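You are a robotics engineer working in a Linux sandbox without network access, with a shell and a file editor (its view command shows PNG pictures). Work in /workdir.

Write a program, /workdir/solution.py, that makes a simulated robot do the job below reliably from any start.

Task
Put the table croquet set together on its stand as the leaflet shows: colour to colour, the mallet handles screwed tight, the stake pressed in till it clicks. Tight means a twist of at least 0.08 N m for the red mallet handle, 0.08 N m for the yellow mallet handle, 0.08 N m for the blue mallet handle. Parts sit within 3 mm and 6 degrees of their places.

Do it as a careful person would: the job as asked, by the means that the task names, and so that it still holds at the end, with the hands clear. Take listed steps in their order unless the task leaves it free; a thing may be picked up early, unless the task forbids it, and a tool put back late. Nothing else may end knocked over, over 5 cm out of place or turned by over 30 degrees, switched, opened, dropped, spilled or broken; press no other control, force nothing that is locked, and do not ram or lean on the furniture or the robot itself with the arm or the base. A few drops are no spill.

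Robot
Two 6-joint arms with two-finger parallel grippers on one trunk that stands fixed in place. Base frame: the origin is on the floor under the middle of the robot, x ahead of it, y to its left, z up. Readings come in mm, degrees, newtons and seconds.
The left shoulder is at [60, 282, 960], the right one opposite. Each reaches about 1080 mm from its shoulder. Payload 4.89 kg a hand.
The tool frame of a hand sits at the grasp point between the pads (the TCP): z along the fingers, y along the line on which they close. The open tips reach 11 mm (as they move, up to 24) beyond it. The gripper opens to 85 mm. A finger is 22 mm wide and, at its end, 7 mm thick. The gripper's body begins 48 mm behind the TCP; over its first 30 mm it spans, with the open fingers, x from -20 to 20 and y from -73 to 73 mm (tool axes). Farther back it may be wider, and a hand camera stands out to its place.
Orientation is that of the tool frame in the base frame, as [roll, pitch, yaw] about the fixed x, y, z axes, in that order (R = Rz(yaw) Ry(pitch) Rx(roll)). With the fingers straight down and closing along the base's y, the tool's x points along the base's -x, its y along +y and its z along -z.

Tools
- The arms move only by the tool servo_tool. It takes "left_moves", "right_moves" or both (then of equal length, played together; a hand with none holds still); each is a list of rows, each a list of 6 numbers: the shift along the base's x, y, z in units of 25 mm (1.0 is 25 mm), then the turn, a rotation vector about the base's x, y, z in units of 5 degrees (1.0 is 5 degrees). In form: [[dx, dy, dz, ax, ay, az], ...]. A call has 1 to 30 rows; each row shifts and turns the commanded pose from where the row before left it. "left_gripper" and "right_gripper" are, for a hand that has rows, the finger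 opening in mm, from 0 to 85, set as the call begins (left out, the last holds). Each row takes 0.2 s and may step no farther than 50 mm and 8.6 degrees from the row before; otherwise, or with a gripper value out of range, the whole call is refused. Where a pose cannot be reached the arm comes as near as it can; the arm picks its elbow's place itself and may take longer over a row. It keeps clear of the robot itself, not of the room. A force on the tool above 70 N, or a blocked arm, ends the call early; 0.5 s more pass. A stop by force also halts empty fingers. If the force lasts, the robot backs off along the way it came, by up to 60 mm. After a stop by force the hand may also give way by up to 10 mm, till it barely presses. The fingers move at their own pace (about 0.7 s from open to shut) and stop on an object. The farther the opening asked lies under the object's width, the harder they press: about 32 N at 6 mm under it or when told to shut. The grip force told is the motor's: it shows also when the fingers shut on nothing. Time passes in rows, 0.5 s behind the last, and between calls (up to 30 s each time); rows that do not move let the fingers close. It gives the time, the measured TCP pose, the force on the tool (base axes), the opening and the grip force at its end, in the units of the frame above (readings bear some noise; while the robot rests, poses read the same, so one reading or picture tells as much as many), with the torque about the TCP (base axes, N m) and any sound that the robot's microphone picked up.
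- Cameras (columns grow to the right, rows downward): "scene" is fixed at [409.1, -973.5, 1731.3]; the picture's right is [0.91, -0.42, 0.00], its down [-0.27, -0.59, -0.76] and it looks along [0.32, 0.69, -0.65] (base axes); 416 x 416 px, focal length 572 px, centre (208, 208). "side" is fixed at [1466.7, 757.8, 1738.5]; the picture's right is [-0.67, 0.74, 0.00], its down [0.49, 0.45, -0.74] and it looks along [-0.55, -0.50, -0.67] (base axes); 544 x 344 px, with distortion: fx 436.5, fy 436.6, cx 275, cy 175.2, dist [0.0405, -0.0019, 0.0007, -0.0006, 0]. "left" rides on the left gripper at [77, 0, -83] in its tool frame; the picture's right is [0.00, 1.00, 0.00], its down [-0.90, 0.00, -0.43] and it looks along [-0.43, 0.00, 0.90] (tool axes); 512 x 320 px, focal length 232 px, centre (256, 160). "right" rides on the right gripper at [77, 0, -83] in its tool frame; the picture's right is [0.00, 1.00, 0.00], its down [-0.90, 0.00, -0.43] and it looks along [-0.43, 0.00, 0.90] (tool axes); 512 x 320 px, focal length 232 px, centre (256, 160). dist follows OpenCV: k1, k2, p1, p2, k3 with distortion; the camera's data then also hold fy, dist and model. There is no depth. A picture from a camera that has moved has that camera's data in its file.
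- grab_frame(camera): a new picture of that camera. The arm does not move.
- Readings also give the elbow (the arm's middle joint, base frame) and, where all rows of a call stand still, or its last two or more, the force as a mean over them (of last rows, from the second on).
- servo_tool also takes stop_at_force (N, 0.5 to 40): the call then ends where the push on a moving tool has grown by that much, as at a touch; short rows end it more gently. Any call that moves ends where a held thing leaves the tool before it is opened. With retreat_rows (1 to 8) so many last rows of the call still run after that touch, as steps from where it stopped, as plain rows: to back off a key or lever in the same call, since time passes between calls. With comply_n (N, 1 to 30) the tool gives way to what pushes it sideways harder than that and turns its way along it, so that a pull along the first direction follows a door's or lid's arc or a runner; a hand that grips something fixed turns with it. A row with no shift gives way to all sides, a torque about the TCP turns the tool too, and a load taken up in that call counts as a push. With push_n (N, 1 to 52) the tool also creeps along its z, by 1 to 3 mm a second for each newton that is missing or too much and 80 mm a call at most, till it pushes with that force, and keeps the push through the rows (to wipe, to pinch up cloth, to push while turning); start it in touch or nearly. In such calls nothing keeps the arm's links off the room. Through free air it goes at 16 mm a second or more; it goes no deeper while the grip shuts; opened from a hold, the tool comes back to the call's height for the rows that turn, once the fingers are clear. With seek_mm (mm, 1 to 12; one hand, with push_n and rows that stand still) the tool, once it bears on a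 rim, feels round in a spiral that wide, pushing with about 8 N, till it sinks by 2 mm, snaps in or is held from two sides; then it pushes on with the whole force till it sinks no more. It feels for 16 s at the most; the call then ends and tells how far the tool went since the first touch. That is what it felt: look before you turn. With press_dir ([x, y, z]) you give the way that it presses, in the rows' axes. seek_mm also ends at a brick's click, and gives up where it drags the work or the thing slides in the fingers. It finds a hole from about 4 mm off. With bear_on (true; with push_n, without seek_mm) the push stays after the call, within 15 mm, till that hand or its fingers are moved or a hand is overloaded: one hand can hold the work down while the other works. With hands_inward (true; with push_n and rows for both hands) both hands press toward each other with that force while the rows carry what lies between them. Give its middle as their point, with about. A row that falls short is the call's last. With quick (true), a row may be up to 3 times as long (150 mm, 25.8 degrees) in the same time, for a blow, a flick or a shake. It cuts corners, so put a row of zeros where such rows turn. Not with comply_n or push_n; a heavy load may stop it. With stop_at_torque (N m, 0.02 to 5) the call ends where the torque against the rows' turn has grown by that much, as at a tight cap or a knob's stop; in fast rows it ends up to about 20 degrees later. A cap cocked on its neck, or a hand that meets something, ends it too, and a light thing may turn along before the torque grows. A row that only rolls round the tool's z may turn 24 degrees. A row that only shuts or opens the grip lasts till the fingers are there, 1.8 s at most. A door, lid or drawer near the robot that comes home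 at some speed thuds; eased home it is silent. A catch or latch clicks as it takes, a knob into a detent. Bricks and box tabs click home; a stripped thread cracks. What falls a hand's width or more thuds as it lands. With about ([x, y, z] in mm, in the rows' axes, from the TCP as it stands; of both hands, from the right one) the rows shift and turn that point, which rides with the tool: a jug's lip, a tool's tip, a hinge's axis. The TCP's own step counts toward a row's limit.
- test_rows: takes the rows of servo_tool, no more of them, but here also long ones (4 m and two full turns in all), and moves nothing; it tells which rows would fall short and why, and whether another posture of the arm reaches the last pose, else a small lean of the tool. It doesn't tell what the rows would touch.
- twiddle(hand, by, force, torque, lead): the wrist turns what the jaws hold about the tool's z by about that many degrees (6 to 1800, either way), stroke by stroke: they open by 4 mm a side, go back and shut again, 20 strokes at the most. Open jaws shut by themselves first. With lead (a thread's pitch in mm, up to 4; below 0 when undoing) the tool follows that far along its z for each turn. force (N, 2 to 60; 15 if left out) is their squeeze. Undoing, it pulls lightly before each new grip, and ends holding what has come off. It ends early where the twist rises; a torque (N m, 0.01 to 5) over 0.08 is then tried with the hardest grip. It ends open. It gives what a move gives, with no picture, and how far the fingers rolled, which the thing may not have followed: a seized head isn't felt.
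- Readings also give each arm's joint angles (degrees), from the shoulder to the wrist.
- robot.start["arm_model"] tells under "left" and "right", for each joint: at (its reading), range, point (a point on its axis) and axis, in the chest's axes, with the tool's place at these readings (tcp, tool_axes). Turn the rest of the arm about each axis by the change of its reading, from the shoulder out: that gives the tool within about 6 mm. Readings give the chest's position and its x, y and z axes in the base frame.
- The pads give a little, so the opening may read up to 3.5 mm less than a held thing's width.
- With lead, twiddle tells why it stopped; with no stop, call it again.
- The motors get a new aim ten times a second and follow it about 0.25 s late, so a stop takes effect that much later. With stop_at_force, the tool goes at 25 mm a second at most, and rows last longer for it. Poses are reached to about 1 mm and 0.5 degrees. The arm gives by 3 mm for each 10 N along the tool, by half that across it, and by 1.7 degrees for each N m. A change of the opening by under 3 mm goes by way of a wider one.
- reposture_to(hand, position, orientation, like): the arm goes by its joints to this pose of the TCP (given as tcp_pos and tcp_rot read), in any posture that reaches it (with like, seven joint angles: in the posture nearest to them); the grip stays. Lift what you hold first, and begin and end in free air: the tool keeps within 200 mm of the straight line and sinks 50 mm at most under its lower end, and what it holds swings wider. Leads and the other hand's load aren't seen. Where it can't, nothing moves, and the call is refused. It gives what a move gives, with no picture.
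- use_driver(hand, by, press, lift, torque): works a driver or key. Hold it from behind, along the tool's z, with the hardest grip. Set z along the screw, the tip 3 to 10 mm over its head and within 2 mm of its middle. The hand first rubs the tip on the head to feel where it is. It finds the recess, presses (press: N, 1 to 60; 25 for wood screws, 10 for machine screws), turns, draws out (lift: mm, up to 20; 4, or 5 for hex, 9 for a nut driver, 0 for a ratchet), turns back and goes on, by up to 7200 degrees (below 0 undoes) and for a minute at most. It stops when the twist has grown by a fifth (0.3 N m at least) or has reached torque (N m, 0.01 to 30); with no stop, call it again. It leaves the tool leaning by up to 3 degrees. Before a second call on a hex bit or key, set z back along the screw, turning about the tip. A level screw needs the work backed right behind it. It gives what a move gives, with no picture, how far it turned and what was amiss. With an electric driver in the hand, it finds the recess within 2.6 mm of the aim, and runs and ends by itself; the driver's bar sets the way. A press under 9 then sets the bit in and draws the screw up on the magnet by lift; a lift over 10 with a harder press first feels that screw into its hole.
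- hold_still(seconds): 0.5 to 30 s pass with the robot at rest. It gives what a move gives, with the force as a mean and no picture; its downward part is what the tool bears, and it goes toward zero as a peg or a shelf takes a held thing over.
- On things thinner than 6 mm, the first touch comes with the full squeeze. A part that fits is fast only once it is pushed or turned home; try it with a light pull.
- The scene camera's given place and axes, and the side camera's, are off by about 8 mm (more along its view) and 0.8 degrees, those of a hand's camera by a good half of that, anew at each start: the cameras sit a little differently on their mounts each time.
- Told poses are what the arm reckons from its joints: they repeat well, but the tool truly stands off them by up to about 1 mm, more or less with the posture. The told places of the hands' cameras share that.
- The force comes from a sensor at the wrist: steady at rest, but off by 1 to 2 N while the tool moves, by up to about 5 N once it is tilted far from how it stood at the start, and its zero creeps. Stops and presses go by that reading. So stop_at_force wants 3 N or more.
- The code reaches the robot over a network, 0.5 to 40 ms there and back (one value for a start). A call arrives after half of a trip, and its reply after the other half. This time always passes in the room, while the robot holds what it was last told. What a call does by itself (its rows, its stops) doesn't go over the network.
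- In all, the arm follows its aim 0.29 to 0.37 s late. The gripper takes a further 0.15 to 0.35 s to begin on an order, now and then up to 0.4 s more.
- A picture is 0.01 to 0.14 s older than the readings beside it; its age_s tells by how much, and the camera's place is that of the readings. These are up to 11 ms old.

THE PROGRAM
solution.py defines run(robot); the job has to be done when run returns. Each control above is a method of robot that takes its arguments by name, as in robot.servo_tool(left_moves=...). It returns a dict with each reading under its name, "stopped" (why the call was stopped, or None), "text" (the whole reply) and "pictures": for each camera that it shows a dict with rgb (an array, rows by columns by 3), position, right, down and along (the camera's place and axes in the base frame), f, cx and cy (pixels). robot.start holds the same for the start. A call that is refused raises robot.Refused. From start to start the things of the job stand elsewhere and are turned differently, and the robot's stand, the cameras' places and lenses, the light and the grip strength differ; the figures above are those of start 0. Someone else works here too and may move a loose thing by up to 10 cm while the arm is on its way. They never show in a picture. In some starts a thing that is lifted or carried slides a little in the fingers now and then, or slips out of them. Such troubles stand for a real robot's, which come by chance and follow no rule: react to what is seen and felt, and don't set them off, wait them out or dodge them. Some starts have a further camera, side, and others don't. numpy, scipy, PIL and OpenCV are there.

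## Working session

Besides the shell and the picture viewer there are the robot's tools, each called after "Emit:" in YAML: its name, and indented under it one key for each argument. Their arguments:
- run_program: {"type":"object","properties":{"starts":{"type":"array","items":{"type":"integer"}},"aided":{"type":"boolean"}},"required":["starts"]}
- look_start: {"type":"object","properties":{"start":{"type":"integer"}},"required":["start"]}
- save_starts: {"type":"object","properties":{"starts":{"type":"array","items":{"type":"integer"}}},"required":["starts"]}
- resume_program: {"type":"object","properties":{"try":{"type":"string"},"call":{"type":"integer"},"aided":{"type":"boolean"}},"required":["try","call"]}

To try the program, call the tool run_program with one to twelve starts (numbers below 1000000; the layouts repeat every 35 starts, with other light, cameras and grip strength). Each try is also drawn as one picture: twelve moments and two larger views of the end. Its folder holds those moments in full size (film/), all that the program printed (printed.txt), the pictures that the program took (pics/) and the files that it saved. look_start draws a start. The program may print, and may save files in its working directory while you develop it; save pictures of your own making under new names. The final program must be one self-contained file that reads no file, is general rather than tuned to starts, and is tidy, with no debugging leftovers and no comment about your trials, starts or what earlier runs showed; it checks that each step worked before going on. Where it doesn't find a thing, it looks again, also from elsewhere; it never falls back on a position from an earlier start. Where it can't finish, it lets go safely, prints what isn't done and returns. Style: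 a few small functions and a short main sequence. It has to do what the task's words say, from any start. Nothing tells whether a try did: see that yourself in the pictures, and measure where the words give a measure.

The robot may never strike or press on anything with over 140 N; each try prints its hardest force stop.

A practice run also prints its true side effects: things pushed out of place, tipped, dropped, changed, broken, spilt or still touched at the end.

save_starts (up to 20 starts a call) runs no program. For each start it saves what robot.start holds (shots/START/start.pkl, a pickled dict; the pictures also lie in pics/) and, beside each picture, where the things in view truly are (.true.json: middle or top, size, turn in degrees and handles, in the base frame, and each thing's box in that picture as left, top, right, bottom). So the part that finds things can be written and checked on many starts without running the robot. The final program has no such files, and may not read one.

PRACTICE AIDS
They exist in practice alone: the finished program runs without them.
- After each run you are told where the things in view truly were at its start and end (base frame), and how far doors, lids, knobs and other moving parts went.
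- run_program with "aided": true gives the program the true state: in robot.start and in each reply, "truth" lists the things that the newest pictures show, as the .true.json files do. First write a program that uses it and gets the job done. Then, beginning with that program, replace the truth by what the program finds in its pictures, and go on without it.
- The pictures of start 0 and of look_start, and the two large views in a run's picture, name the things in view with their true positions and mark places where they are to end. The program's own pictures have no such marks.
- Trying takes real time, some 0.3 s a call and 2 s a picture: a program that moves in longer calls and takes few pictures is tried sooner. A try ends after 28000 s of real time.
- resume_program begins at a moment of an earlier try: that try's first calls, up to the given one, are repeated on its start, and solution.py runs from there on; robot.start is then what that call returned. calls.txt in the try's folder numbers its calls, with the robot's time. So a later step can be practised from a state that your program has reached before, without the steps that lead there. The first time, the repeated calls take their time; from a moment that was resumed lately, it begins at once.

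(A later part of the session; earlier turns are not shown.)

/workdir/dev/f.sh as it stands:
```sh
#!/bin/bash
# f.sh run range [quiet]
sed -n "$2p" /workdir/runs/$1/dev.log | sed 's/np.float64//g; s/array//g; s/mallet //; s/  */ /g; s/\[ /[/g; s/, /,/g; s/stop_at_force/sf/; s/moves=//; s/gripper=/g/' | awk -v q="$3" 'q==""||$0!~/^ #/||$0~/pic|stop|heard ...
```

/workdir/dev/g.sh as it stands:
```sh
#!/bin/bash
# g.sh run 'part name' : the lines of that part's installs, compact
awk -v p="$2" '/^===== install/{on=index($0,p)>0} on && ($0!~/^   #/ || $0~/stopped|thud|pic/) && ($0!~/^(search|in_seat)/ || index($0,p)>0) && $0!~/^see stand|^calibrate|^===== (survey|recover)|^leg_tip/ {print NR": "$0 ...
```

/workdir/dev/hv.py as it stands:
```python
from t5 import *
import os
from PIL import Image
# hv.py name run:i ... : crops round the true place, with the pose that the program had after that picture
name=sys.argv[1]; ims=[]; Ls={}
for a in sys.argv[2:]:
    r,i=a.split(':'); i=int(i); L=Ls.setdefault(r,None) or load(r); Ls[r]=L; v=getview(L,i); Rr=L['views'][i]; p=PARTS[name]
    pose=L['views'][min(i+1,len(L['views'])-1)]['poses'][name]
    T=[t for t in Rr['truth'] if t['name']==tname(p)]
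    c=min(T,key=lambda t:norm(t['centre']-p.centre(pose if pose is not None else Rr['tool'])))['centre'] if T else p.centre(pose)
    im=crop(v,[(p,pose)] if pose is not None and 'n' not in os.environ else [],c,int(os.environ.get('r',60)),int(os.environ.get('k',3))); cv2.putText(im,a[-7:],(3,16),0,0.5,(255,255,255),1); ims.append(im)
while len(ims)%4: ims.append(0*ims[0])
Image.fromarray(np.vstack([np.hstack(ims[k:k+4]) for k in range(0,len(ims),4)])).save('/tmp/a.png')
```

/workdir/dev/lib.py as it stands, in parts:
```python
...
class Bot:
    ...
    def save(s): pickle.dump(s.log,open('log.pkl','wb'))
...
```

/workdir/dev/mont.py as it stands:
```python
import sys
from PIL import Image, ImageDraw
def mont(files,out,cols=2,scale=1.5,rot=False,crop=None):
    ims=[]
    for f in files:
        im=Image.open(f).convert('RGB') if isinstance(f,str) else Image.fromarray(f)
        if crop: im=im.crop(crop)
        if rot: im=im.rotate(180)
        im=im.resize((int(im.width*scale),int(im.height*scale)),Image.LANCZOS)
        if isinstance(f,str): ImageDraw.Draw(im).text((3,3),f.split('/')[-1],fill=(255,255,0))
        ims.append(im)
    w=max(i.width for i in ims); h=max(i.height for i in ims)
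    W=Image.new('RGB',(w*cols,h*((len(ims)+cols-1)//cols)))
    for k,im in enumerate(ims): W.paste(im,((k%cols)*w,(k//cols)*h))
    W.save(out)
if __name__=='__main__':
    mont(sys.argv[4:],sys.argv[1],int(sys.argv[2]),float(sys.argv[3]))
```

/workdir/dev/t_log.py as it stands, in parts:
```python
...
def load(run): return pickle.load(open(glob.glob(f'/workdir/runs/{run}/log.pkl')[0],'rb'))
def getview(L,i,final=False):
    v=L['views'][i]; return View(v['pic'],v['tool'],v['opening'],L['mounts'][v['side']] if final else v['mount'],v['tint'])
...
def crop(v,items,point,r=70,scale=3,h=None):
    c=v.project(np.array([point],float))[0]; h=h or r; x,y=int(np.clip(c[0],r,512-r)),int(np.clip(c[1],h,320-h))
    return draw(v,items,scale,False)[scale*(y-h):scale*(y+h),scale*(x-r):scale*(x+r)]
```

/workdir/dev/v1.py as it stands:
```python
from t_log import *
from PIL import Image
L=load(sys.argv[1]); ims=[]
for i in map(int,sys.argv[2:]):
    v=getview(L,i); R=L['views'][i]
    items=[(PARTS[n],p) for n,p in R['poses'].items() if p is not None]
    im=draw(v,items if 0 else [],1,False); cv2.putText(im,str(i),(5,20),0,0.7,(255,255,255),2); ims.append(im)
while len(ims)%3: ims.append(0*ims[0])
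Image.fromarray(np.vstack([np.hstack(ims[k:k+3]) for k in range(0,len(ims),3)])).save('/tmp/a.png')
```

View /tmp/a.png

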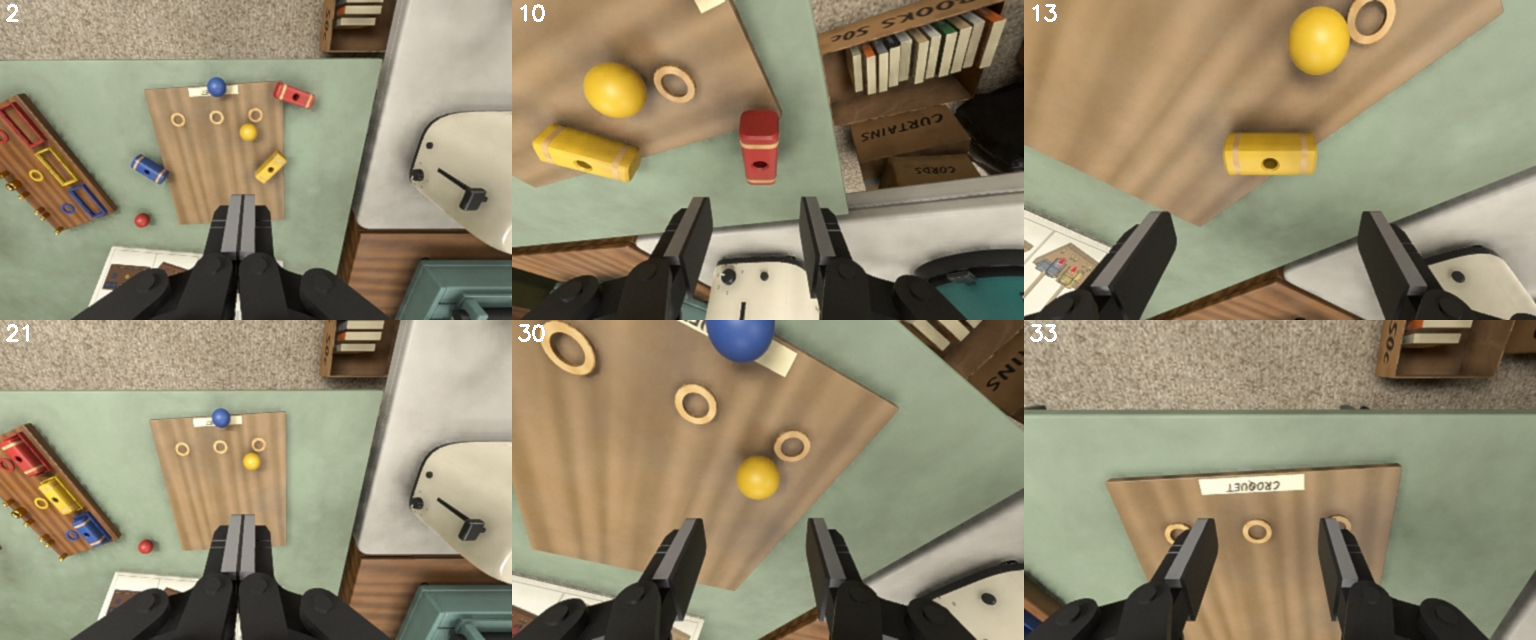

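```bash
cd /workdir/dev; grep -n '=====\|FAILED\|thud\|left the tool' /workdir/runs/035_start242/dev.log | sed 's/np.float64//g; s/  */ /g; s/stopped in row.*left the tool.*/LEFT/' | cut -c1-170 | tail -42
```

```text
1:===== install red mallet head real 0
2:===== survey real 0
80:===== install yellow mallet head real 179
102:===== install blue mallet head real 221
124:===== install red ball real 269
125:===== survey real 269
195:===== install yellow ball real 406
217:===== install blue ball real 440
239:===== install red mallet handle real 472
270:FAILED it does not sit in its place
271:===== recover red mallet handle real 530
272:===== survey real 530
305:===== install red mallet handle real 578
359:===== install yellow mallet handle real 857
391:===== install blue mallet handle real 1024
425:===== install hoop 1 real 1223
450:===== install hoop 2 real 1267
480:===== install hoop 3 real 1323
492: #296 t885 Rmoves=30 -> [819.7, -261.6, 910.4] [-180, -2, -156] F [0.3, -0.5, -0.9] o 0.0 LEFT
493:FAILED it slipped out of the fingers
494:===== recover hoop 3 real 1350
495:===== survey real 1350
523:===== install hoop 3 real 1391
543: #322 t941 Rmoves=27 -> [720.3, -117.0, 1014.2] [162, 17, -168] F [1.4, -0.3, -1.5] o 2.2 heard: thud, thud, thud LEFT
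546:FAILED it slipped out of the fingers
547:===== recover hoop 3 real 1440
548:===== survey real 1440
549: #323 t945 Rmoves=17 -> [660.3, -460.8, 1090.6] [-180, 0, -180] F [0.1, -0.1, -0.7] o 2.2 heard: thud, thud, thud, thud
576:===== install hoop 3 real 1479
587: #343 t989 Rmoves=30 -> [762.5, -236.0, 948.3] [-179, 0, -178] F [-0.3, -0.7, -0.9] o 0.0 heard: thud, thud LEFT
588:FAILED it slipped out of the fingers
589:===== recover hoop 3 real 1508
590:===== survey real 1508
617:===== install hoop 3 real 1544
624:FAILED the hoop is not where it was
```

```bash
cd /workdir/dev; grep -h 'see_load' /workdir/runs/03[0-5]_start*/dev.log | grep -v tilt | sed 's/.*hold//; s/[][]//g' | awk '{printf "%d ", $3}' | tr ' ' '\n' | sort -n | uniq -c | tr '\n' ';'; echo; for r in /workdir/runs/0[23]*_start*; do awk -v r=$(basename $r) '/^===== install/{p=$3" "$4" "$5} /FAILED it slipped/{print r, p}' $r/dev.log 2>/dev/null; done | sed 's/ real.*//; s/mallet //' | awk '{k=$1; $1=""; a[k]=a[k]","$0} END{for(k in a) print k, a[k]}' | sort | cut -c1-170 | tail -40
```

```text
      1 6;      1 7;      6 9;      6 10;     11 11;     35 12;     16 13;      2 14;      2 15;      2 16;      2 17;      1 18;
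023_start114 , hoop 4
023_start154 , blue head
028_start36 , red head, red ball, red handle, hoop 1, stake
028_start40 , red head, red ball, red handle, hoop 1
029_start37 , yellow head, red handle, yellow handle
029_start40 , yellow head, red handle
030_start214 , yellow head, hoop 4
030_start225 , yellow head, blue head
030_start228 , red handle
030_start231 , red head
033_start236 , red head, yellow head, yellow head, blue head, red ball, blue ball, red handle, hoop 1, hoop 3, stake
033_start237 , red head, yellow head, blue head, red ball, blue ball, yellow handle, hoop 1, hoop 1, hoop 3, stake
033_start238 , red head, yellow head, blue head, red ball, blue ball, red handle, yellow handle, hoop 1, hoop 3, stake
033_start239 , red head, yellow head, blue head, red ball, blue ball, red handle, yellow handle, hoop 1, hoop 3, stake
034_start236 , red head, yellow head, blue head, hoop 2, hoop 2, hoop 4, stake
034_start237 , red head, yellow head, blue head, hoop 1, hoop 2, hoop 4, stake
034_start241 , red head, yellow head, blue head, hoop 2, hoop 4, stake
034_start242 , red head, yellow head, blue head, hoop 2, hoop 3, hoop 4, stake
035_start228 , red head, yellow head, yellow head, hoop 2
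035_start236 , hoop 1, hoop 2, hoop 2
035_start237 , red head, yellow head
035_start242 , hoop 3, hoop 3, hoop 3
```

```bash
cd /workdir/dev; W=165 ./f.sh 035_start242 425,493 ; W=165 ./f.sh 035_start242 523,546;  W=165 ./f.sh 035_start242 576,588
```

```text
===== install hoop 1 real 1223
plan hoop 1 right hold [-0. 0. 76.5] z [0.0,0.0,-1.0] w 3 o 21 
 #252 t799 R15 -> [801.2,-285.8,894.5] [-180,0,-90] F [-0.2,-0.3,-0.2] o 23.8
 #253 pic 62 right
see hoop 1 [0.57] at [801. -286. 782.] err [-2.5 -1.2 0. ] tilt 0.1/2 dyaw -1.2 
 #254 t800 R4 -> [801.5,-286.6,864.4] [180,0,-91] F [0.0,-0.1,-0.4] o 23.8
 #255 t803 R4 sf=6 -> [801.2,-286.1,824.0] [-180,0,-91] F [-0.5,-0.4,-0.1] o 23.8
 #256 t805 R1 Rg0.0 -> [801.4,-286.0,824.1] [-180,0,-91] F [1.0,-0.3,-0.1] o 3.2
grasp hoop 1 tare 0.4 o 3.2 
 #257 t806 R5 -> [801.2,-285.9,852.4] [-180,0,-91] F [-0.2,-0.3,-0.8] o 3.2
 #258 t808 R3 -> [801.5,-286.3,868.9] [-180,0,-91] F [-0.1,-0.5,-0.3] o 3.2
 #259 t812 L18 -> [660.8,459.2,1091.3] [180,0,-180] F [-0.2,-1.7,1.2] o 34.6
 #260 t815 R10 -> [833.0,-101.3,881.1] [-180,0,-108] F [0.1,-0.5,-0.7] o 3.2
 #261 pic 63 right
leg_tip ((0.25),(-1.875),0) 
see_load [] at [835. -102. 839.] err [0.9 -0.9 0. ] tilt 0.1/1 dyaw -0.3 hold [-0.1 1.9 76.1] 
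see stand [0.83] at [802. 19. 758.] err [-0.9 0.4 0. ] dyaw -0.3 
 #262 t816 R4 -> [822.8,-97.9,858.1] [-180,0,-108] F [-0.1,0.0,-0.4] o 3.2
 #263 t819 R8 sf=8 -> [822.4,-98.5,838.3] [-180,0,-108] F [0.0,-0.2,-0.5] o 3.2
 #264 t820 R1 Rg21.0 -> [822.4,-98.6,838.3] [-180,0,-108] F [0.1,0.0,-0.2] o 20.9
 #265 t822 R6 -> [821.9,-98.5,908.7] [-180,0,-108] F [-0.6,-0.3,-0.4] o 20.9
 #266 t823 R3 Rg24.0 -> [824.3,-98.7,913.0] [180,0,-108] F [-0.3,-0.1,-0.1] o 24.1
 #267 pic 64 right
see stand [0.82] at [802. 19. 758.] err [-1.4 -0.2 0. ] dyaw -0.0 
in_seat hoop 1 [0.87] [-0. 0.3 -0. ] lean 1.8 at [823. -99. 794.] err [-0. -0.7 -0. ] tilt 1.8/2 dyaw -0.1 
===== install hoop 2 real 1267
plan hoop 2 right hold [-0. 0. 76.5] z [0.0,0.0,-1.0] w 3 o 21 
 #268 t825 R1 Rg21.0 -> [824.3,-98.7,913.9] [180,0,-108] F [0.0,-0.4,0.0] o 20.9
 #269 t831 R26 -> [725.5,-286.4,894.3] [180,0,91] F [0.1,0.0,-0.3] o 20.9
 #270 pic 65 right
see hoop 2 [0.8] at [726. -289. 782.] err [-1.7 -3.8 0. ] tilt 0.0/2 dyaw -0.4 
 #271 t833 R4 -> [726.9,-289.0,865.4] [-180,0,90] F [-0.3,-0.2,-0.2] o 20.9
 #272 t836 R5 sf=6 -> [725.9,-288.2,824.0] [-180,0,90] F [0.3,-0.7,0.1] o 20.9
 #273 t837 R1 Rg0.0 -> [726.0,-288.2,824.1] [-180,0,90] F [0.9,-0.5,-0.1] o 3.2
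grasp hoop 2 tare 0.2 o 3.2 
 #274 t839 R5 -> [725.9,-288.3,852.3] [-180,0,90] F [0.0,0.0,-0.4] o 3.2
 #275 t840 R3 -> [725.8,-288.5,869.1] [-180,0,90] F [-0.1,-0.3,-0.5] o 3.2
 #276 t847 R30 -> [852.6,-46.4,879.9] [180,0,-108] F [0.2,-0.5,0.1] o 3.2
 #277 pic 66 right
leg_tip ((-3.75),(-0.25),0) 
see_load [] at [852. -49. 838.] err [0.6 -0.3 0.8] tilt 0.1/1 dyaw 0.0 hold [3.2 -0.1 76.1] 
see stand [0.8] at [802. 18. 758.] err [-1.1 -0.7 0. ] dyaw -0.3 
 #278 t848 R3 -> [853.0,-45.4,880.9] [180,0,-108] F [0.0,-0.3,-0.3] o 3.2
 #279 t852 R21 sf=4 -> [853.2,-45.1,836.6] [-180,0,-108] F [0.2,-0.8,0.9] o 3.2 stopped in row 18 (right hand): the force on the tool changed by as much as was asked
 #280 t854 R5 -> [852.9,-45.1,881.2] [180,0,-108] F [-0.1,-0.4,-0.4] o 3.2
sound hold [3.2 -0.1 76.6] 
 #281 t856 R4 -> [843.0,-40.9,859.3] [180,0,-108] F [0.4,-0.6,-0.3] o 3.2
 #282 t857 R3 -> [843.5,-41.8,858.3] [180,0,-108] F [-0.2,-0.4,-0.4] o 3.2
 #283 t859 R7 sf=8 -> [842.6,-41.7,838.7] [-180,0,-108] F [1.0,1.2,-0.1] o 3.2
 #284 t860 R1 Rg21.0 -> [842.6,-41.7,838.7] [-180,0,-108] F [0.2,-0.5,-0.2] o 20.9
 #285 t862 R6 -> [842.4,-42.3,908.5] [-180,0,-108] F [0.3,-0.3,-0.6] o 20.9
 #286 t864 R3 Rg24.0 -> [842.4,-44.7,913.7] [-180,0,-108] F [-0.2,-0.2,-0.5] o 24.1
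 #287 pic 67 right
see stand [0.86] at [802. 18. 758.] err [-1. -0.9 0. ] dyaw -0.3 
in_seat hoop 2 [0.9] [-0. 0.2 -0. ] lean 1.8 at [841. -44. 794.] err [-0.9 -1.3 -0. ] tilt 1.8/2 dyaw -0.4 
===== install hoop 3 real 1323
plan hoop 3 right hold [2.6 -0. 76.2] z [-0.26,0.0,-0.97] w 3 o 21 
 #288 t866 R1 Rg21.0 -> [842.4,-44.7,913.7] [-180,0,-108] F [0.1,-0.3,-0.5] o 20.9
 #289 t872 R26 -> [802.0,-376.1,892.8] [180,15,90] F [-0.4,-0.4,-0.2] o 20.9
 #290 pic 68 right
see hoop 3 [0.67] at [801. -394. 782.] err [-1.9 0.7 0. ] tilt 0.1/2 dyaw -1.4 
 #291 t873 R4 -> [801.7,-380.9,863.3] [-180,15,89] F [-0.4,-0.6,0.2] o 20.9
 #292 t876 R5 sf=6 -> [801.7,-392.2,823.8] [-180,15,89] F [-0.5,-0.4,0.1] o 20.9
 #293 t877 R1 Rg0.0 -> [801.8,-392.1,823.9] [180,15,89] F [0.4,-0.4,0.4] o 3.2
grasp hoop 3 tare -0.2 o 3.2 
 #294 t879 R5 -> [801.7,-392.0,852.1] [-180,15,89] F [-0.4,-0.6,-0.4] o 3.2
 #295 t880 R3 -> [801.9,-392.3,868.6] [180,15,89] F [-0.2,-0.2,0.0] o 3.2
 #296 t885 R30 -> [819.7,-261.6,910.4] [-180,-2,-156] F [0.3,-0.5,-0.9] o 0.0 stopped in row 20 (right hand): the held thing left the tool; the commanded pose is now
FAILED it slipped out of the fingers

===== install hoop 3 real 1391
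 #310 t918 R16 -> [755.2,-216.2,871.7] [-180,0,137] F [0.5,-0.7,-0.4] o 0.0
 #311 pic 75 right
see hoop 3 [0.97] at [752. -213. 749.] err [-0.3 -0.5 1.4] tilt 83.9/82 dyaw -0.0 
 #312 t923 R20 -> [753.2,-209.6,873.4] [180,0,-103] F [0.2,-0.5,-0.5] o 0.0
 #313 pic 76 right
see hoop 3 [0.97] at [752. -214. 749.] err [-0.1 -0.5 0.8] tilt 83.9/82 dyaw -0.9 
locate hoop 3 at [752. -214. 749.] err [-0.2 -0.6 0.9] tilt 82.6/82 dyaw -0.4 
plan hoop 3 right hold [21. 23.7 28.3] z [-0.0,-0.97,-0.26] w 3 o 11 
 #314 t925 R6 Rg11.0 -> [760.1,-221.4,842.7] [-174,8,-128] F [0.4,-0.1,-1.1] o 10.8
 #315 pic 77 right
study hoop 3 at [752. -214. 749.] err [0.1 -0.5 0.9] tilt 82.6/82 dyaw -0.4 
 #316 t927 R4 -> [764.9,-218.9,812.8] [-174,8,-128] F [0.6,-0.1,-1.6] o 10.8
 #317 t930 R5 sf=6 -> [772.3,-217.8,774.3] [-174,8,-128] F [0.9,0.1,0.1] o 10.8 stopped in row 4 (right hand): the force on the tool changed by as much as was asked;
 #318 t931 R3 push_n=12 -> [772.5,-217.6,774.1] [-174,7,-128] F [-2.4,-0.5,13.5] o 11.2
 #319 t934 R8 push_n=12 Rg2.0 -> [772.9,-216.6,773.6] [-174,7,-128] F [-2.8,1.5,11.5] o 2.9
grasp hoop 3 tare 1.6 o 2.9 
 #320 t936 R5 -> [773.0,-218.1,795.4] [-174,8,-128] F [0.8,-0.9,-1.5] o 2.9
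 #321 t937 R4 -> [772.7,-216.5,817.9] [-174,8,-128] F [0.8,-0.1,-1.4] o 2.9
plan hoop 3 left hold [0. -0. 76.5] z [-0.0,0.0,-1.0] w 3 o 21 
 #322 t941 R27 -> [720.3,-117.0,1014.2] [162,17,-168] F [1.4,-0.3,-1.5] o 2.2 heard: thud,thud,thud stopped in row 15 (right hand): the held thing left the tool; the
hold_out TROUBLE it slipped out of the fingers []
grasp TROUBLE it slipped out of the fingers []
FAILED it slipped out of the fingers

===== install hoop 3 real 1479
plan hoop 3 right hold [2.6 -0. 76.2] z [-0.26,0.0,-0.97] w 3 o 21 
 #336 t976 R16 Rg21.0 -> [727.3,-376.8,892.6] [180,15,89] F [-0.4,-0.7,-0.4] o 20.9
 #337 pic 84 right
see hoop 3 [0.65] at [726. -395. 782.] err [-2.5 0.9 0. ] tilt 0.1/3 dyaw -1.4 
 #338 t978 R4 -> [727.0,-382.4,862.3] [-180,15,88] F [0.1,-0.5,0.0] o 20.9
 #339 t980 R4 sf=6 -> [726.9,-392.9,824.1] [-180,15,88] F [-0.2,-0.6,-0.2] o 20.9
 #340 t982 R1 Rg0.0 -> [727.2,-392.7,824.3] [-180,15,88] F [0.7,-0.2,0.5] o 3.2
grasp hoop 3 tare -0.0 o 3.2 
 #341 t984 R5 -> [726.8,-392.5,852.0] [-180,15,88] F [0.0,-0.1,-0.4] o 3.2
 #342 t985 R3 -> [726.7,-392.6,869.5] [-180,15,88] F [-0.4,-0.6,-0.4] o 3.2
 #343 t989 R30 -> [762.5,-236.0,948.3] [-179,0,-178] F [-0.3,-0.7,-0.9] o 0.0 heard: thud,thud stopped in row 17 (right hand): the held thing left the tool; the comm
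FAILED it slipped out of the fingers
```

```bash
cd /workdir/dev; W=150 ./g.sh 035_start228 'hoop 2'; echo; W=150 ./g.sh 035_start236 'hoop' | cut -c1-150
```

```text
497: ===== install hoop 2 real 1385
498: plan hoop 2 right hold [-0. 0. 76.5] z [0.0,0.0,-1.0] w 3 o 21 
(pic 70) 501: see hoop 2 [0.57] at [793. -132. 782.] err [-2.1 -1.9 0. ] tilt 0.0/2 dyaw -0.8 
505: grasp hoop 2 tare 0.1 o 3.2 
509: #293 t871 R22 -> [779.7,-98.7,942.2] [-180,0,-93] F [-0.7,0.7,-0.3] o 0.0 LEFT
510: FAILED it slipped out of the fingers
(pic 71 72 73 74 75 76) 533: search hoop 2 [0.56,0.59,0.23,0.93,0.19,0.24] [826. -133. 759.] tilt 105 
541: ===== install hoop 2 real 1454
(pic 77) 544: see hoop 2 [0.97] at [825. -133. 759.] err [-0.6 -0.6 1.5] tilt 105.4/105 dyaw 0.0 
(pic 78) 547: see hoop 2 [0.96] at [825. -133. 759.] err [-0.6 -1.1 1. ] tilt 105.4/105 dyaw 0.4 
548: locate hoop 2 at [826. -133. 758.] err [-0.5 -0.9 0.3] tilt 104.7/105 dyaw 0.2 
549: plan hoop 2 right hold [-21. 13.5 18.4] z [-0.0,-0.97,0.26] w 3 o 11 
(pic 79) 552: study hoop 2 at [826. -133. 758.] err [-0.2 -0.8 0.5] tilt 104.8/105 dyaw 0.2 
554: #315 t922 R5 sf=6 -> [812.4,-153.2,785.6] [180,0,176] F [-0.2,0.1,0.8] o 10.8 STOP
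(pic 80) 559: see hoop 2 [0.98] at [825. -133. 759.] err [-0.8 -0.9 1.1] tilt 104.8/105 dyaw 0.2 
(pic 81) 562: see hoop 2 [0.97] at [825. -133. 759.] err [-0.7 -1.1 1.3] tilt 104.8/105 dyaw 0.1 
563: locate hoop 2 at [825. -133. 759.] err [-0.6 -1. 0.8] tilt 105.0/105 dyaw 0.2 
564: plan hoop 2 right hold [21. 13.5 18.4] z [-0.0,-0.97,0.26] w 3 o 11 
(pic 82) 567: study hoop 2 at [826. -133. 759.] err [-0.1 -0.8 0.9] tilt 105.0/105 dyaw 0.2 
569: #325 t939 R5 sf=6 -> [815.8,-111.3,785.5] [180,0,176] F [0.0,0.2,1.3] o 10.8 STOP
572: grasp TROUBLE the fingers did not close on it [0.97,0.96,0.98,0.97]
573: FAILED the fingers did not close on it
574: real time 1511 cpu 83

355: ===== install hoop 1 real 1077
356: plan hoop 1 right hold [-2.6 0. 76.2] z [0.26,0.0,-0.97] w 3 o 21 
(pic 51) 360: see hoop 1 [0.61] at [733. -182. 782.] err [-1.4 1.8 0. ] tilt 0.1/2 dyaw -0.5 
364: grasp hoop 1 tare -1.0 o 3.2 
367: #222 t694 R28 -> [758.3,-67.6,964.1] [176,19,-97] F [-0.8,-0.8,0.4] o 0.0 LEFT
368: FAILED it slipped out of the fingers
(pic 52 53 54 55 56 57) 391: search hoop 1 [0.65,0.52,0.46,0.44,0.84,0.43] [656. -292. 782.] tilt 0 
392: search hoop 2 [0.52,0.46,0.84,0.35,0.31,0.35] [782. -122. 749.] tilt 90 
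393: search hoop 3 [0.52,0.46,0.35,0.29,0.25,0.19] [731. -293. 782.] tilt 0 
394: search hoop 4 [0.46,0.35,0.29,0.25,0.23,0.18] [658. -182. 782.] tilt 0 
399: ===== install hoop 1 real 1154
(pic 58) 402: search hoop 1 [0.53,0.39,0.3,0.53,0.93,0.36] [782. -122. 748.] tilt 90 
403: see hoop 1 [0.52,0.53,0.39,0.3,0.53,0.93,0.36] at [782. -122. 748.] err [0.5 -0.2 0.7] tilt 90.0/88 dyaw 0.2 
(pic 59) 406: see hoop 1 [0.98] at [782. -120. 746.] err [0.2 1.6 -1. ] tilt 88.5/88 dyaw -0.2 
407: locate hoop 1 at [782. -121. 748.] err [-0.2 0.8 1. ] tilt 88.4/88 dyaw -0.3 
408: plan hoop 1 right hold [-26.5 23.9 22. ] z [0.22,-0.97,0.0] w 3 o 11 
(pic 60) 411: study hoop 1 at [782. -121. 748.] err [-0. 1.1 1. ] tilt 88.4/88 dyaw -0.3 
415: grasp hoop 1 tare -0.9 o 3.2 
418: plan hoop 1 left hold [0. -0. 76.5] z [-0.0,0.0,-1.0] w 3 o 21 
(pic 61) 422: see_load [0.53] at [683. 41. 1005.] err [-2.2 0.8 0.7] tilt 74.7/75 dyaw -8.6 hold [-28.4 18. 21.9] 
423: hold_out right [688.1 17.6 1031.4] z [0.51,0.71,-0.49] 
424: plan hoop 1 left hold [0. -0. 76.5] z [-0.0,0.0,-1.0] w 3 o 21 
(pic 62) 427: study hoop 1 at [683. 41. 1005.] err [-2.2 0.7 1.4] tilt 74.7/75 dyaw -7.3 
431: grasp hoop 1 tare 1.5 o 3.2 
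(pic 63) 438: see_load [] at [816. 54. 838.] err [-1.3 -0.4 1.3] tilt 0.2/1 dyaw -0.4 hold [-2. 0.3 76.7] 
(pic 64) 447: in_seat hoop 1 [0.85] [0. 0.1 -0. ] lean 1.4 at [817. 43. 794.] err [-0.4 -0.3 -0. ] tilt 1.4/1 dyaw -0.0 
448: ===== install hoop 2 real 1261
449: plan hoop 2 right hold [-0. 0. 76.5] z [0.0,0.0,-1.0] w 3 o 21 
(pic 65) 452: see hoop 2 [0.62] at [657. -183. 782.] err [-1.3 -0.2 0. ] tilt 0.0/2 dyaw 0.0 
456: grasp hoop 2 tare -1.1 o 3.2 
457: #272 t801 R5 -> [656.1,-183.4,852.0] [180,0,-91] F [-0.8,0.0,0.5] o 0.0 LEFT
458: FAILED it slipped out of the fingers
(pic 66 67 68 69 70 71) 480: search hoop 2 [0.56,0.45,0.62,0.46,0.57,0.34] [656. -289. 782.] tilt 0 
481: search hoop 3 [0.54,0.45,0.39,0.39,0.25,0.2] [656. -182. 782.] tilt 0 
482: search hoop 4 [0.45,0.25,0.44,0.21,0.15,0.18] [731. -292. 782.] tilt 0 
487: in_seat hoop 1 [0.67] [0.2 0. 0.3] lean 1.2 at [816. 43. 794.] err [-0.6 0.1 0.3] tilt 1.2/1 dyaw -0.1 
488: ===== install hoop 2 real 1312
489: plan hoop 2 right hold [-0. 0. 76.5] z [0.0,0.0,-1.0] w 3 o 21 
(pic 72) 492: see hoop 2 [0.61] at [655. -180. 782.] err [-2.6 2.5 0. ] tilt 0.1/4 dyaw -0.5 
496: grasp hoop 2 tare -0.8 o 3.2 
498: FAILED it slipped out of the fingers
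(pic 73 74 75) 507: #298 t852 R15 -> [656.9,-177.8,861.5] [180,0,-95] F [0.3,0.3,0.4] o 0.0 LEFT
(pic 76 77 78) 520: search hoop 2 [0.44,0.33,0.35,0.27,0.25,0.17] [730. -292. 782.] tilt 0 
521: search hoop 3 [0.33,0.35,0.27,0.25,0.17,0.2] [654. -304. 782.] tilt 0 
522: search hoop 4 [0.27,0.25,0.14,0.24,0.16,0.03] [606. -207. 782.] tilt 0 
527: in_seat hoop 1 [0.62] [0.5 0.2 0.4] lean 2.6 at [817. 44. 794.] err [-0.5 0.7 0.4] tilt 2.6/1 dyaw -0.1 
528: ===== install hoop 2 real 1384
529: plan hoop 2 right hold [-0. 0. 76.5] z [0.0,0.0,-1.0] w 3 o 21 
(pic 79) 532: see hoop 2 [0.59] at [729. -291. 782.] err [-1.6 2.8 0. ] tilt 0.0/3 dyaw -0.1 
536: grasp hoop 2 tare -0.7 o 3.2 
(pic 80) 543: see_load [] at [759. 53. 839.] err [0.6 1.1 -0.2] tilt 0.2/1 dyaw -0.2 hold [-0.3 0.6 76. ] 
(pic 81) 553: in_seat hoop 2 [0.85] [-0. 0.1 0. ] lean -3.6 at [759. 45. 794.] err [0.3 1.2 -0. ] tilt 3.6/3 dyaw -0.1 
(pic 82) 560: in_seat hoop 2 [0.78] [0. 0. -0.] lean 1.7 at [759. 42. 794.] err [0.4 1.1 -0. ] tilt 1.7/2 dyaw -0.1 
561: ===== install hoop 3 real 1463
562: plan hoop 3 right hold [-0. 0. 76.5] z [0.0,0.0,-1.0] w 3 o 21 
(pic 83) 565: search hoop 3 [0.44,0.18,0.29,0.16,0.37,0.28] [653. -291. 782.] tilt 0 
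566: see hoop 3 [0.37,0.44,0.18,0.29,0.16,0.37,0.28] at [653. -291. 782.] err [-1.7 1.8 0. ] tilt 0.0/3 dyaw -0.3 
567: plan hoop 3 right hold [-0. 0. 76.5] z [0.0,0.0,-1.0] w 3 o 21 
(pic 84) 570: see hoop 3 [0.57] at [653. -291. 782.] err [-1.8 1.6 0. ] tilt 0.0/3 dyaw -0.2 
574: grasp hoop 3 tare -1.0 o 3.2 
(pic 85) 581: see_load [] at [665. 50. 839.] err [-0.4 0.9 5.3] tilt 0.2/1 dyaw -0.2 hold [-0.7 -0.1 76.5] 
584: #340 t945 R7 sf=8 -> [666.2,40.7,841.3] [-180,0,-178] F [-0.5,0.1,1.3] o 3.2 STOP
(pic 86) 590: in_seat hoop 3 [0.9] [-0.1 -0. 0. ] lean -1.9 at [666. 41. 794.] err [-0.4 1.4 0. ] tilt 1.9/2 dyaw -0.1 
591: ===== install hoop 4 real 1516
(pic 87 88 89 90 91 92) 614: search hoop 4 [0.19,0.16,0.14,0.03,0.09,0.04] [682. -196. 782.] tilt 0 
619: in_seat hoop 1 [0.62] [0.7 0.2 0.4] lean 3.2 at [817. 44. 794.] err [-0.1 1.2 0.3] tilt 3.2/1 dyaw -0.2 
620: in_seat hoop 2 [0.58] [0.8 0.3 0.4] lean 3.4 at [759. 42. 794.] err [-0.1 1.1 0.3] tilt 3.5/2 dyaw -0.2 
621: in_seat hoop 3 [0.74] [0.3 0. 0.2] lean 0.2 at [665. 41. 794.] err [-0.5 1.2 0.2] tilt 0.3/2 dyaw -0.2 
(pic 93 94 95 96 97 98) 640: search hoop 4 [0.22,0.2,0.18,0.08,0.19,0.09] [603. -202. 782.] tilt 0 
644: in_seat hoop 1 [0.6] [0.4 0.2 0.4] lean 2.0 at [817. 44. 794.] err [-0.2 0.8 0.4] tilt 2.0/1 dyaw -0.1 
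645: in_seat hoop 2 [0.54] [0.6 0.2 0.4] lean 2.7 at [759. 42. 794.] err [-0.3 0.5 0.4] tilt 2.7/2 dyaw -0.1 
646: in_seat hoop 3 [0.66] [0.1 0.1 0.4] lean -0.8 at [665. 41. 794.] err [-0.7 0.6 0.4] tilt 0.9/2 dyaw -0.2 
(pic 99 100 101 102 103 104) 665: search hoop 4 [0.11,0.19,0.18,0.15,0.17,0.14] [608. -216. 782.] tilt 0 
669: in_seat hoop 1 [0.73] [0.5 0.1 0.2] lean 2.6 at [817. 43. 794.] err [-0.4 0.5 0.2] tilt 2.6/1 dyaw -0.1 
670: in_seat hoop 2 [0.76] [0.5 0.1 0.3] lean 3.1 at [759. 41. 794.] err [-0.3 0.3 0.2] tilt 3.1/2 dyaw -0.1 
671: in_seat hoop 3 [0.75] [0.1 0. 0.2] lean -1.0 at [665. 41. 794.] err [-0.9 0.7 0.2] tilt 1.0/2 dyaw -0.1 
672: FAILED it was not found
674: real time 1630 cpu 92
```

```bash
cd /workdir/dev; W=190 ./f.sh 035_start236 493,508;  python3 - <<'E'
from t_log import *
from PIL import Image
ims=[]
L=load('035_start236')
for i,p in ((72,(693,-183,764)),(79,(693,-183,764)),(84,(693,-183,764)),(90,(693,-183,764))):
    v=getview(L,i); ims.append(crop(v,[],p,85,3,70))
    print([ (t['centre'],t['tilt'],t['yaw']) for t in L['views'][i]['truth'] if 'hoop' in t['name'] and t['centre'][2]<780])
L=load('035_start228')
for i in (77,78,79,82):
    v=getview(L,i); ims.append(crop(v,[],(826,-133,759),85,3,70))
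Image.fromarray(np.vstack([np.hstack(ims[:4]),np.hstack(ims[4:])])).resize((1632,672)).save('/tmp/a.png')
E
```

```text
 #288 t834 R4 -> [655.5,-181.3,864.6] [-180,0,-92] F [-0.4,0.0,0.8] o 20.9
 #289 t837 R5 sf=6 -> [655.0,-179.8,825.1] [180,0,-92] F [-0.4,0.0,0.9] o 20.9
 #290 t838 R1 Rg0.0 -> [655.4,-179.8,825.2] [-180,0,-91] F [1.1,0.1,0.8] o 3.2
grasp hoop 2 tare -0.8 o 3.2 
 #291 t840 R5 -> [655.5,-179.8,853.0] [180,0,-92] F [-0.3,-0.1,1.3] o 0.0
FAILED it slipped out of the fingers
===== recover hoop 2 real 1333
===== survey real 1333
 #292 t845 L19 -> [671.6,94.0,1090.6] [-180,0,180] F [-0.5,0.0,-0.5] o 0.0
 #293 pic 73 left
 #294 t848 L12 -> [790.9,294.7,1089.1] [180,0,180] F [-0.8,-1.0,-0.4] o 0.0
 #295 pic 74 left
 #296 t851 L11 -> [671.2,473.2,1089.9] [-180,0,-180] F [0.9,-0.7,-0.3] o 0.0
 #297 pic 75 left
 #298 t852 R15 -> [656.9,-177.8,861.5] [180,0,-95] F [0.3,0.3,0.4] o 0.0 stopped in row 3 (right hand): the held thing left the tool; the commanded pose is now the measured one
 #299 t855 R15 -> [669.8,-106.3,1089.3] [180,0,-180] F [-0.1,0.0,0.4] o 0.0

[]
[([694.0, -184.0, 764.0], 90, -90.0)]
[([693.0, -183.0, 764.0], 90, -90.0)]
[([693.0, -183.0, 764.0], 90, -90.0)]
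```

View /tmp/a.png

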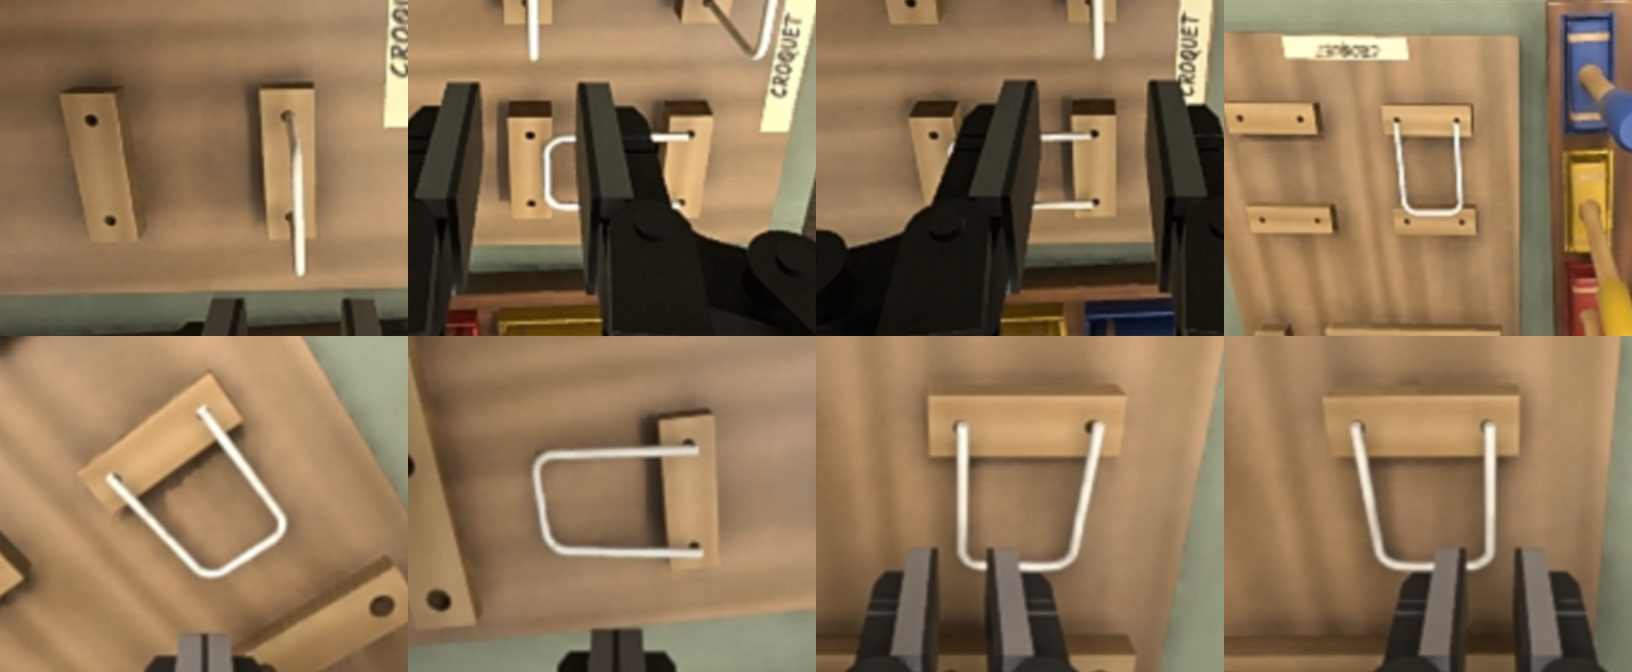

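```bash
cd /workdir/dev; W=150 ./f.sh 035_start242 239,270; W=150 ./g.sh 035_start242 'red mallet handle' | tail -16; echo; grep -n -B8 'is not where' /workdir/runs/035_start214/dev.log | head -12 | cut -c1-170; python3 - <<'E'
from t_log import *
L=load('035_start241')
last={}
for i,v in enumerate(L['views']):
    for t in v['truth'] or []:
        if t['name'].startswith('croquet part'):
            if last.get(t['name'])!=t['centre']: print(i,t['name'],t['centre'])
            last[t['name']]=t['centre']
E
```

```text
===== install red handle real 472
plan red handle right hold [-2.6 0. 187.7] z [0.26,0.0,-0.97] w 16 o 34 
 #135 t296 R1 Rg34.0 -> [660.9,-459.6,1089.5] [180,0,-180] F [-0.2,-0.2,-0.1] o 34.6
 #136 t300 R14 -> [894.3,-371.3,1003.3] [180,15,178] F [0.5,-0.5,-1.3] o 34.6
 #137 pic 36 right
see red handle [0.81] at [915. -371. 849.] err [-0. -1.2 0. ] tilt 0.1/0 
 #138 t301 R4 -> [902.7,-371.2,973.9] [-180,15,179] F [0.4,0.0,-0.9] o 34.6
 #139 t304 R4 sf=6 -> [911.8,-370.6,936.4] [-180,15,179] F [0.5,-0.3,-0.9] o 34.6
 #140 t306 R1 Rg0.0 -> [911.7,-370.6,936.5] [-180,15,179] F [0.4,-0.4,-0.8] o 15.8
grasp red handle tare 0.9 o 15.8 
 #141 t307 R5 -> [911.6,-370.6,963.8] [-180,15,179] F [0.6,-0.2,-1.8] o 15.8
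 #142 t309 R3 -> [911.6,-370.5,981.3] [-180,15,179] F [0.3,-0.2,-1.9] o 15.8
 #143 t314 L21 -> [659.8,459.4,1091.1] [180,0,-180] F [-0.6,-1.3,0.1] o 40.0
 #144 t321 R30 -> [724.6,-49.8,1017.2] [180,15,-154] F [0.4,-0.2,-1.3] o 15.5
 #145 pic 37 right
see_load [0.73] at [736. -45. 924.] err [9.3 4.2 -5.6] tilt 5.6/0 hold [-2. 3.1 194.6] 
see stand [0.82] at [803. 19. 758.] err [0.1 -0.3 -0.2] dyaw -0.2 
 #146 t322 R3 -> [725.5,-49.7,1023.2] [180,9,-153] F [0.2,-0.2,-1.3] o 15.5
 #147 pic 38 right
see_load [0.73] at [728. -49. 929.] err [8.3 2.9 -6.5] tilt 0.6/6 hold [-2. 3.2 194.7] 
see stand [0.88] at [803. 18. 758.] err [-0.4 -0.7 -0.2] dyaw -0.3 
 #148 t324 R4 -> [724.5,-50.1,999.6] [-180,9,-153] F [0.3,-0.6,-1.3] o 15.5
 #149 t325 R3 -> [725.7,-49.9,1000.2] [180,9,-154] F [0.0,-0.1,-0.8] o 15.5
 #150 t327 R3 -> [724.5,-50.0,999.7] [180,9,-153] F [0.0,-0.1,-1.0] o 15.5
 #151 t329 R8 sf=4 -> [724.7,-50.0,975.9] [180,9,-154] F [0.2,-0.4,-0.7] o 15.5
 #152 t330 R1 Rg24.0 -> [724.8,-50.1,976.6] [180,9,-154] F [0.1,-0.2,-1.0] o 23.8
 #153 t332 R6 -> [715.7,-54.8,1045.5] [180,9,-154] F [0.0,-0.1,-1.3] o 23.8
 #154 t334 R5 Rg34.0 -> [727.9,-49.3,1049.5] [-180,0,-168] F [-0.3,-0.6,-0.3] o 34.6
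 #155 pic 39 right
see stand [0.86] at [802. 18. 758.] err [-0.7 -0.8 -0.2] dyaw -0.4 
in_seat red handle [0.09] [-0.1 -0. -9. ] lean 0.0 at [728. -49. 875.] err [-86.4 -37.3 87.3] tilt 0.3/94 
FAILED it does not sit in its place

(pic 47) 311: see red handle [0.73] at [814. -13. 788.] err [-0.2 -1.3 -0.5] tilt 94.1/94 
312: locate red handle at [814. -13. 788.] err [-0.2 -1.3 -0.1] tilt 94.1/94 
313: plan red handle right hold [-17.6 -10.1 79.6] z [0.84,0.48,0.26] w 12 o 20 
(pic 48) 316: study red handle at [813. -13. 788.] err [-0.8 -1. -0.1] tilt 94.1/94 
320: grasp red handle tare 0.1 o 11.2 
323: plan red handle left hold [-3.5 -3.5 186.7] z [0.35,0.35,-0.87] w 16 o 34 
(pic 49) 326: see_load [0.43] at [791. -24. 885.] err [-0.6 -0.2 -0.3] tilt 57.5/57 hold [-17.7 -10.8 79.2] 
327: hold_out right [779.1 -51.3 889.3] z [0.49,0.62,-0.61] 
328: plan red handle left hold [-3.5 -3.5 186.7] z [0.35,0.35,-0.87] w 16 o 34 
(pic 50) 331: study red handle at [792. -24. 884.] err [0.2 0.6 -0.7] tilt 57.4/57 
335: grasp red handle tare -2.1 o 15.8 
(pic 51) 341: see_load [0.84] at [726. -48. 930.] err [0.3 -0.1 -0.2] tilt 0.7/0 hold [-0.3 5.7 185.5] 
344: #195 t428 L8 sf=4 -> [719.6,-45.9,969.2] [180,31,161] F [0.6,-2.2,1.2] o 15.8 STOP
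(pic 52) 350: in_seat red handle [0.85] [-0.1 -0. -0.1] lean -0.2 at [727. -48. 884.] err [-0.1 0. -0.1] tilt 0.2/0 
353: #202 t526 twiddle by=720 force=20 lead=3 torque=0.13 -> [726.1,-48.7,971.3] [-180,-1,158] F [0.0,-0.2,0.7] o 24.5 fingers rolled: 346.0 strokes: 
(pic 53) 358: in_seat red handle [0.8] [-0.2 -0. -9. ] lean -0.1 at [727. -48. 875.] err [-0.2 0.6 0. ] tilt 0.2/0 

273-see stand [0.77] at [717.   2. 758.] err [-0.7 -0.7 -0.4] dyaw -0.4 
274-in_seat red mallet handle [0.72] [ 0.2  0.1 -8.9] lean 0.1 at [626.  47. 874.] err [-0.6 -0.2 -0.6] tilt 0.0/0 
275-===== install yellow mallet handle real 733
276-plan yellow mallet handle left hold [ -0.  -0. 188.] z [0.0, 0.0, -1.0] w 16 o 34 
277-   #161 t413  Lmoves=1 Lgripper=34.0 -> [659.4, 460.5, 1090.7] [180, 0, 180] F [0.0, 0.1, 0.4] o 34.0
278-   #162 t415  Lmoves=7 -> [601.3, 417.5, 1005.6] [-172, 3, -165] F [0.0, -0.9, 0.2] o 34.0
279-   #163 pic 40 left
280-search yellow mallet handle [0.15, 0.32, 0.09, 0.24, 0.24, 0.19] [769.  93. 768.] tilt 90 
281:see TROUBLE the handle is not where it was [0.0, 0.15, 0.32, 0.09, 0.24, 0.24, 0.19]
282:study TROUBLE the handle is not where it was [0.0, 0.15, 0.32, 0.09, 0.24, 0.24, 0.19]
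283:grasp TROUBLE the handle is not where it was [0.0, 0.15, 0.32, 0.09, 0.24, 0.24, 0.19]
284:FAILED the handle is not where it was
1 croquet parts board [780.0, 370.0, 746.0]
4 croquet parts board [758.0, -288.0, 751.0]
5 croquet parts board [780.0, 370.0, 746.0]
7 croquet parts board [758.0, -288.0, 751.0]
8 croquet parts board [780.0, 370.0, 746.0]
9 croquet parts board [758.0, -288.0, 751.0]
10 croquet parts board [780.0, 370.0, 746.0]
14 croquet parts board [758.0, -288.0, 751.0]
16 croquet parts board [780.0, 370.0, 746.0]
17 croquet parts board [758.0, -288.0, 751.0]
19 croquet parts board [780.0, 370.0, 746.0]
20 croquet parts board [777.0, 365.0, 746.0]
23 croquet parts board [758.0, -288.0, 751.0]
25 croquet parts board [777.0, 365.0, 746.0]
26 croquet parts board [758.0, -288.0, 751.0]
29 croquet parts board [777.0, 365.0, 746.0]
32 croquet parts board [758.0, -288.0, 751.0]
33 croquet parts board [777.0, 365.0, 746.0]
36 croquet parts board [758.0, -288.0, 751.0]
38 croquet parts board [777.0, 365.0, 746.0]
39 croquet parts board [758.0, -288.0, 751.0]
41 croquet parts board [777.0, 365.0, 746.0]
43 croquet parts board [758.0, -288.0, 751.0]
44 croquet parts board [777.0, 365.0, 746.0]
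46 croquet parts board [758.0, -288.0, 751.0]
56 croquet parts board [777.0, 365.0, 746.0]
58 croquet parts board [758.0, -288.0, 751.0]
60 croquet parts board [777.0, 365.0, 746.0]
61 croquet parts board [758.0, -288.0, 751.0]
65 croquet parts board [777.0, 365.0, 746.0]
66 croquet parts board [758.0, -288.0, 751.0]
70 croquet parts board [777.0, 365.0, 746.0]
71 croquet parts board [758.0, -288.0, 751.0]
```

```bash
cd /workdir/dev; grep -n '^===== install\|pic 19\|pic 20' /workdir/runs/035_start241/dev.log | head -8; W=150 ./g.sh 035_start241 'red ball' | tail -8; sed -n '/pic 19 /,/pic 20 /p' /workdir/runs/035_start241/dev.log | cut -c1-150; grep -n 'search yellow mallet handle\|search blue mallet handle\|search red mallet handle' /workdir/runs/035_start214/dev.log | cut -c1-150;  n=1 r=150 k=2 python3 hv.py 'red mallet handle' 035_start242:37 035_start242:38; cp /tmp/a.png /tmp/b.png; python3 v1.py 035_start214 40 1 2
```

```text
1:===== install red mallet head real 0
80:===== install yellow mallet head real 192
102:===== install blue mallet head real 234
127:===== install red ball real 278
130:   #70 pic 19 left
139:   #77 pic 20 left
151:===== install yellow ball real 318
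173:===== install blue ball real 348
127: ===== install red ball real 278
128: plan red ball left hold [-0. 0. 13.] z [0.0,0.0,-1.0] w 32 o 50 
(pic 19) 131: see red ball [0.94] at [734. 228. 754.] err [0.8 0.1 -2.5] 
135: grasp red ball tare 0.3 o 31.6 
(pic 20) 140: see_load [0.87] at [708. 126. 823.] err [1.7 -0.7 -2.7] hold [0.1 0.5 17.8] 
(pic 21) 150: in_seat red ball [0.74] [0.1 -0.3 -0.2] lean 0.0 at [707. 127. 778.] err [-0.4 0.6 -0.2] 
   #70 pic 19 left
see red ball [0.94] at [734. 228. 754.] err [ 0.8  0.1 -2.5] 
   #71 t159  Lmoves=4 -> [733.9, 228.1, 806.6] [180, 0, 180] F [-0.3, -0.6, -0.3] o 50.4
   #72 t161  Lmoves=5 stop_at_force=6 -> [733.6, 228.0, 768.6] [180, 0, 180] F [-1.7, -0.8, 4.7] o 50.4
   #73 t163  Lmoves=1 Lgripper=0.0 -> [734.6, 228.4, 771.1] [180, 0, -180] F [-2.4, 0.7, 9.9] o 31.6
grasp red ball tare 0.3 o 31.6 
   #74 t165  Lmoves=5 -> [733.8, 228.0, 793.7] [-180, 0, -180] F [-0.7, 0.1, -0.9] o 31.6
   #75 t166  Lmoves=4 -> [734.2, 228.9, 816.8] [180, 0, 180] F [-0.4, -0.3, -1.0] o 31.6
   #76 t168  Lmoves=7 -> [708.1, 126.2, 841.1] [180, 0, 167] F [-0.1, -0.3, -0.6] o 31.6
   #77 pic 20 left
47:search red mallet handle [0.8, 0.11, 0.1, 0.26, 0.32, 0.1] [ 850. -315.  849.] tilt 0 
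48:search yellow mallet handle [0.83, 0.17, 0.19, 0.18, 0.16, 0.56] [ 848. -197.  849.] tilt 0 
49:search blue mallet handle [0.78, 0.78, 0.22, 0.24, 0.21, 0.09] [ 850. -256.  849.] tilt 0 
148:search red mallet handle [0.79, 0.77, 0.21, 0.35, 0.01, 0.01] [ 850. -315.  849.] tilt 0 
149:search yellow mallet handle [0.81, 0.82, 0.8, 0.56, 0.09, 0.19] [614. 397. 850.] tilt 9 
150:search blue mallet handle [0.76, 0.77, 0.28, 0.37, 0.24, 0.23] [ 849. -256.  849.] tilt 0 
280:search yellow mallet handle [0.15, 0.32, 0.09, 0.24, 0.24, 0.19] [769.  93. 768.] tilt 90 
308:search yellow mallet handle [0.8, 0.09, 0.17, 0.16, 0.2, 0.17] [ 848. -197.  849.] tilt 0 
309:search blue mallet handle [0.75, 0.75, 0.44, 0.13, 0.11, 0.19] [ 849. -256.  849.] tilt 0 
```

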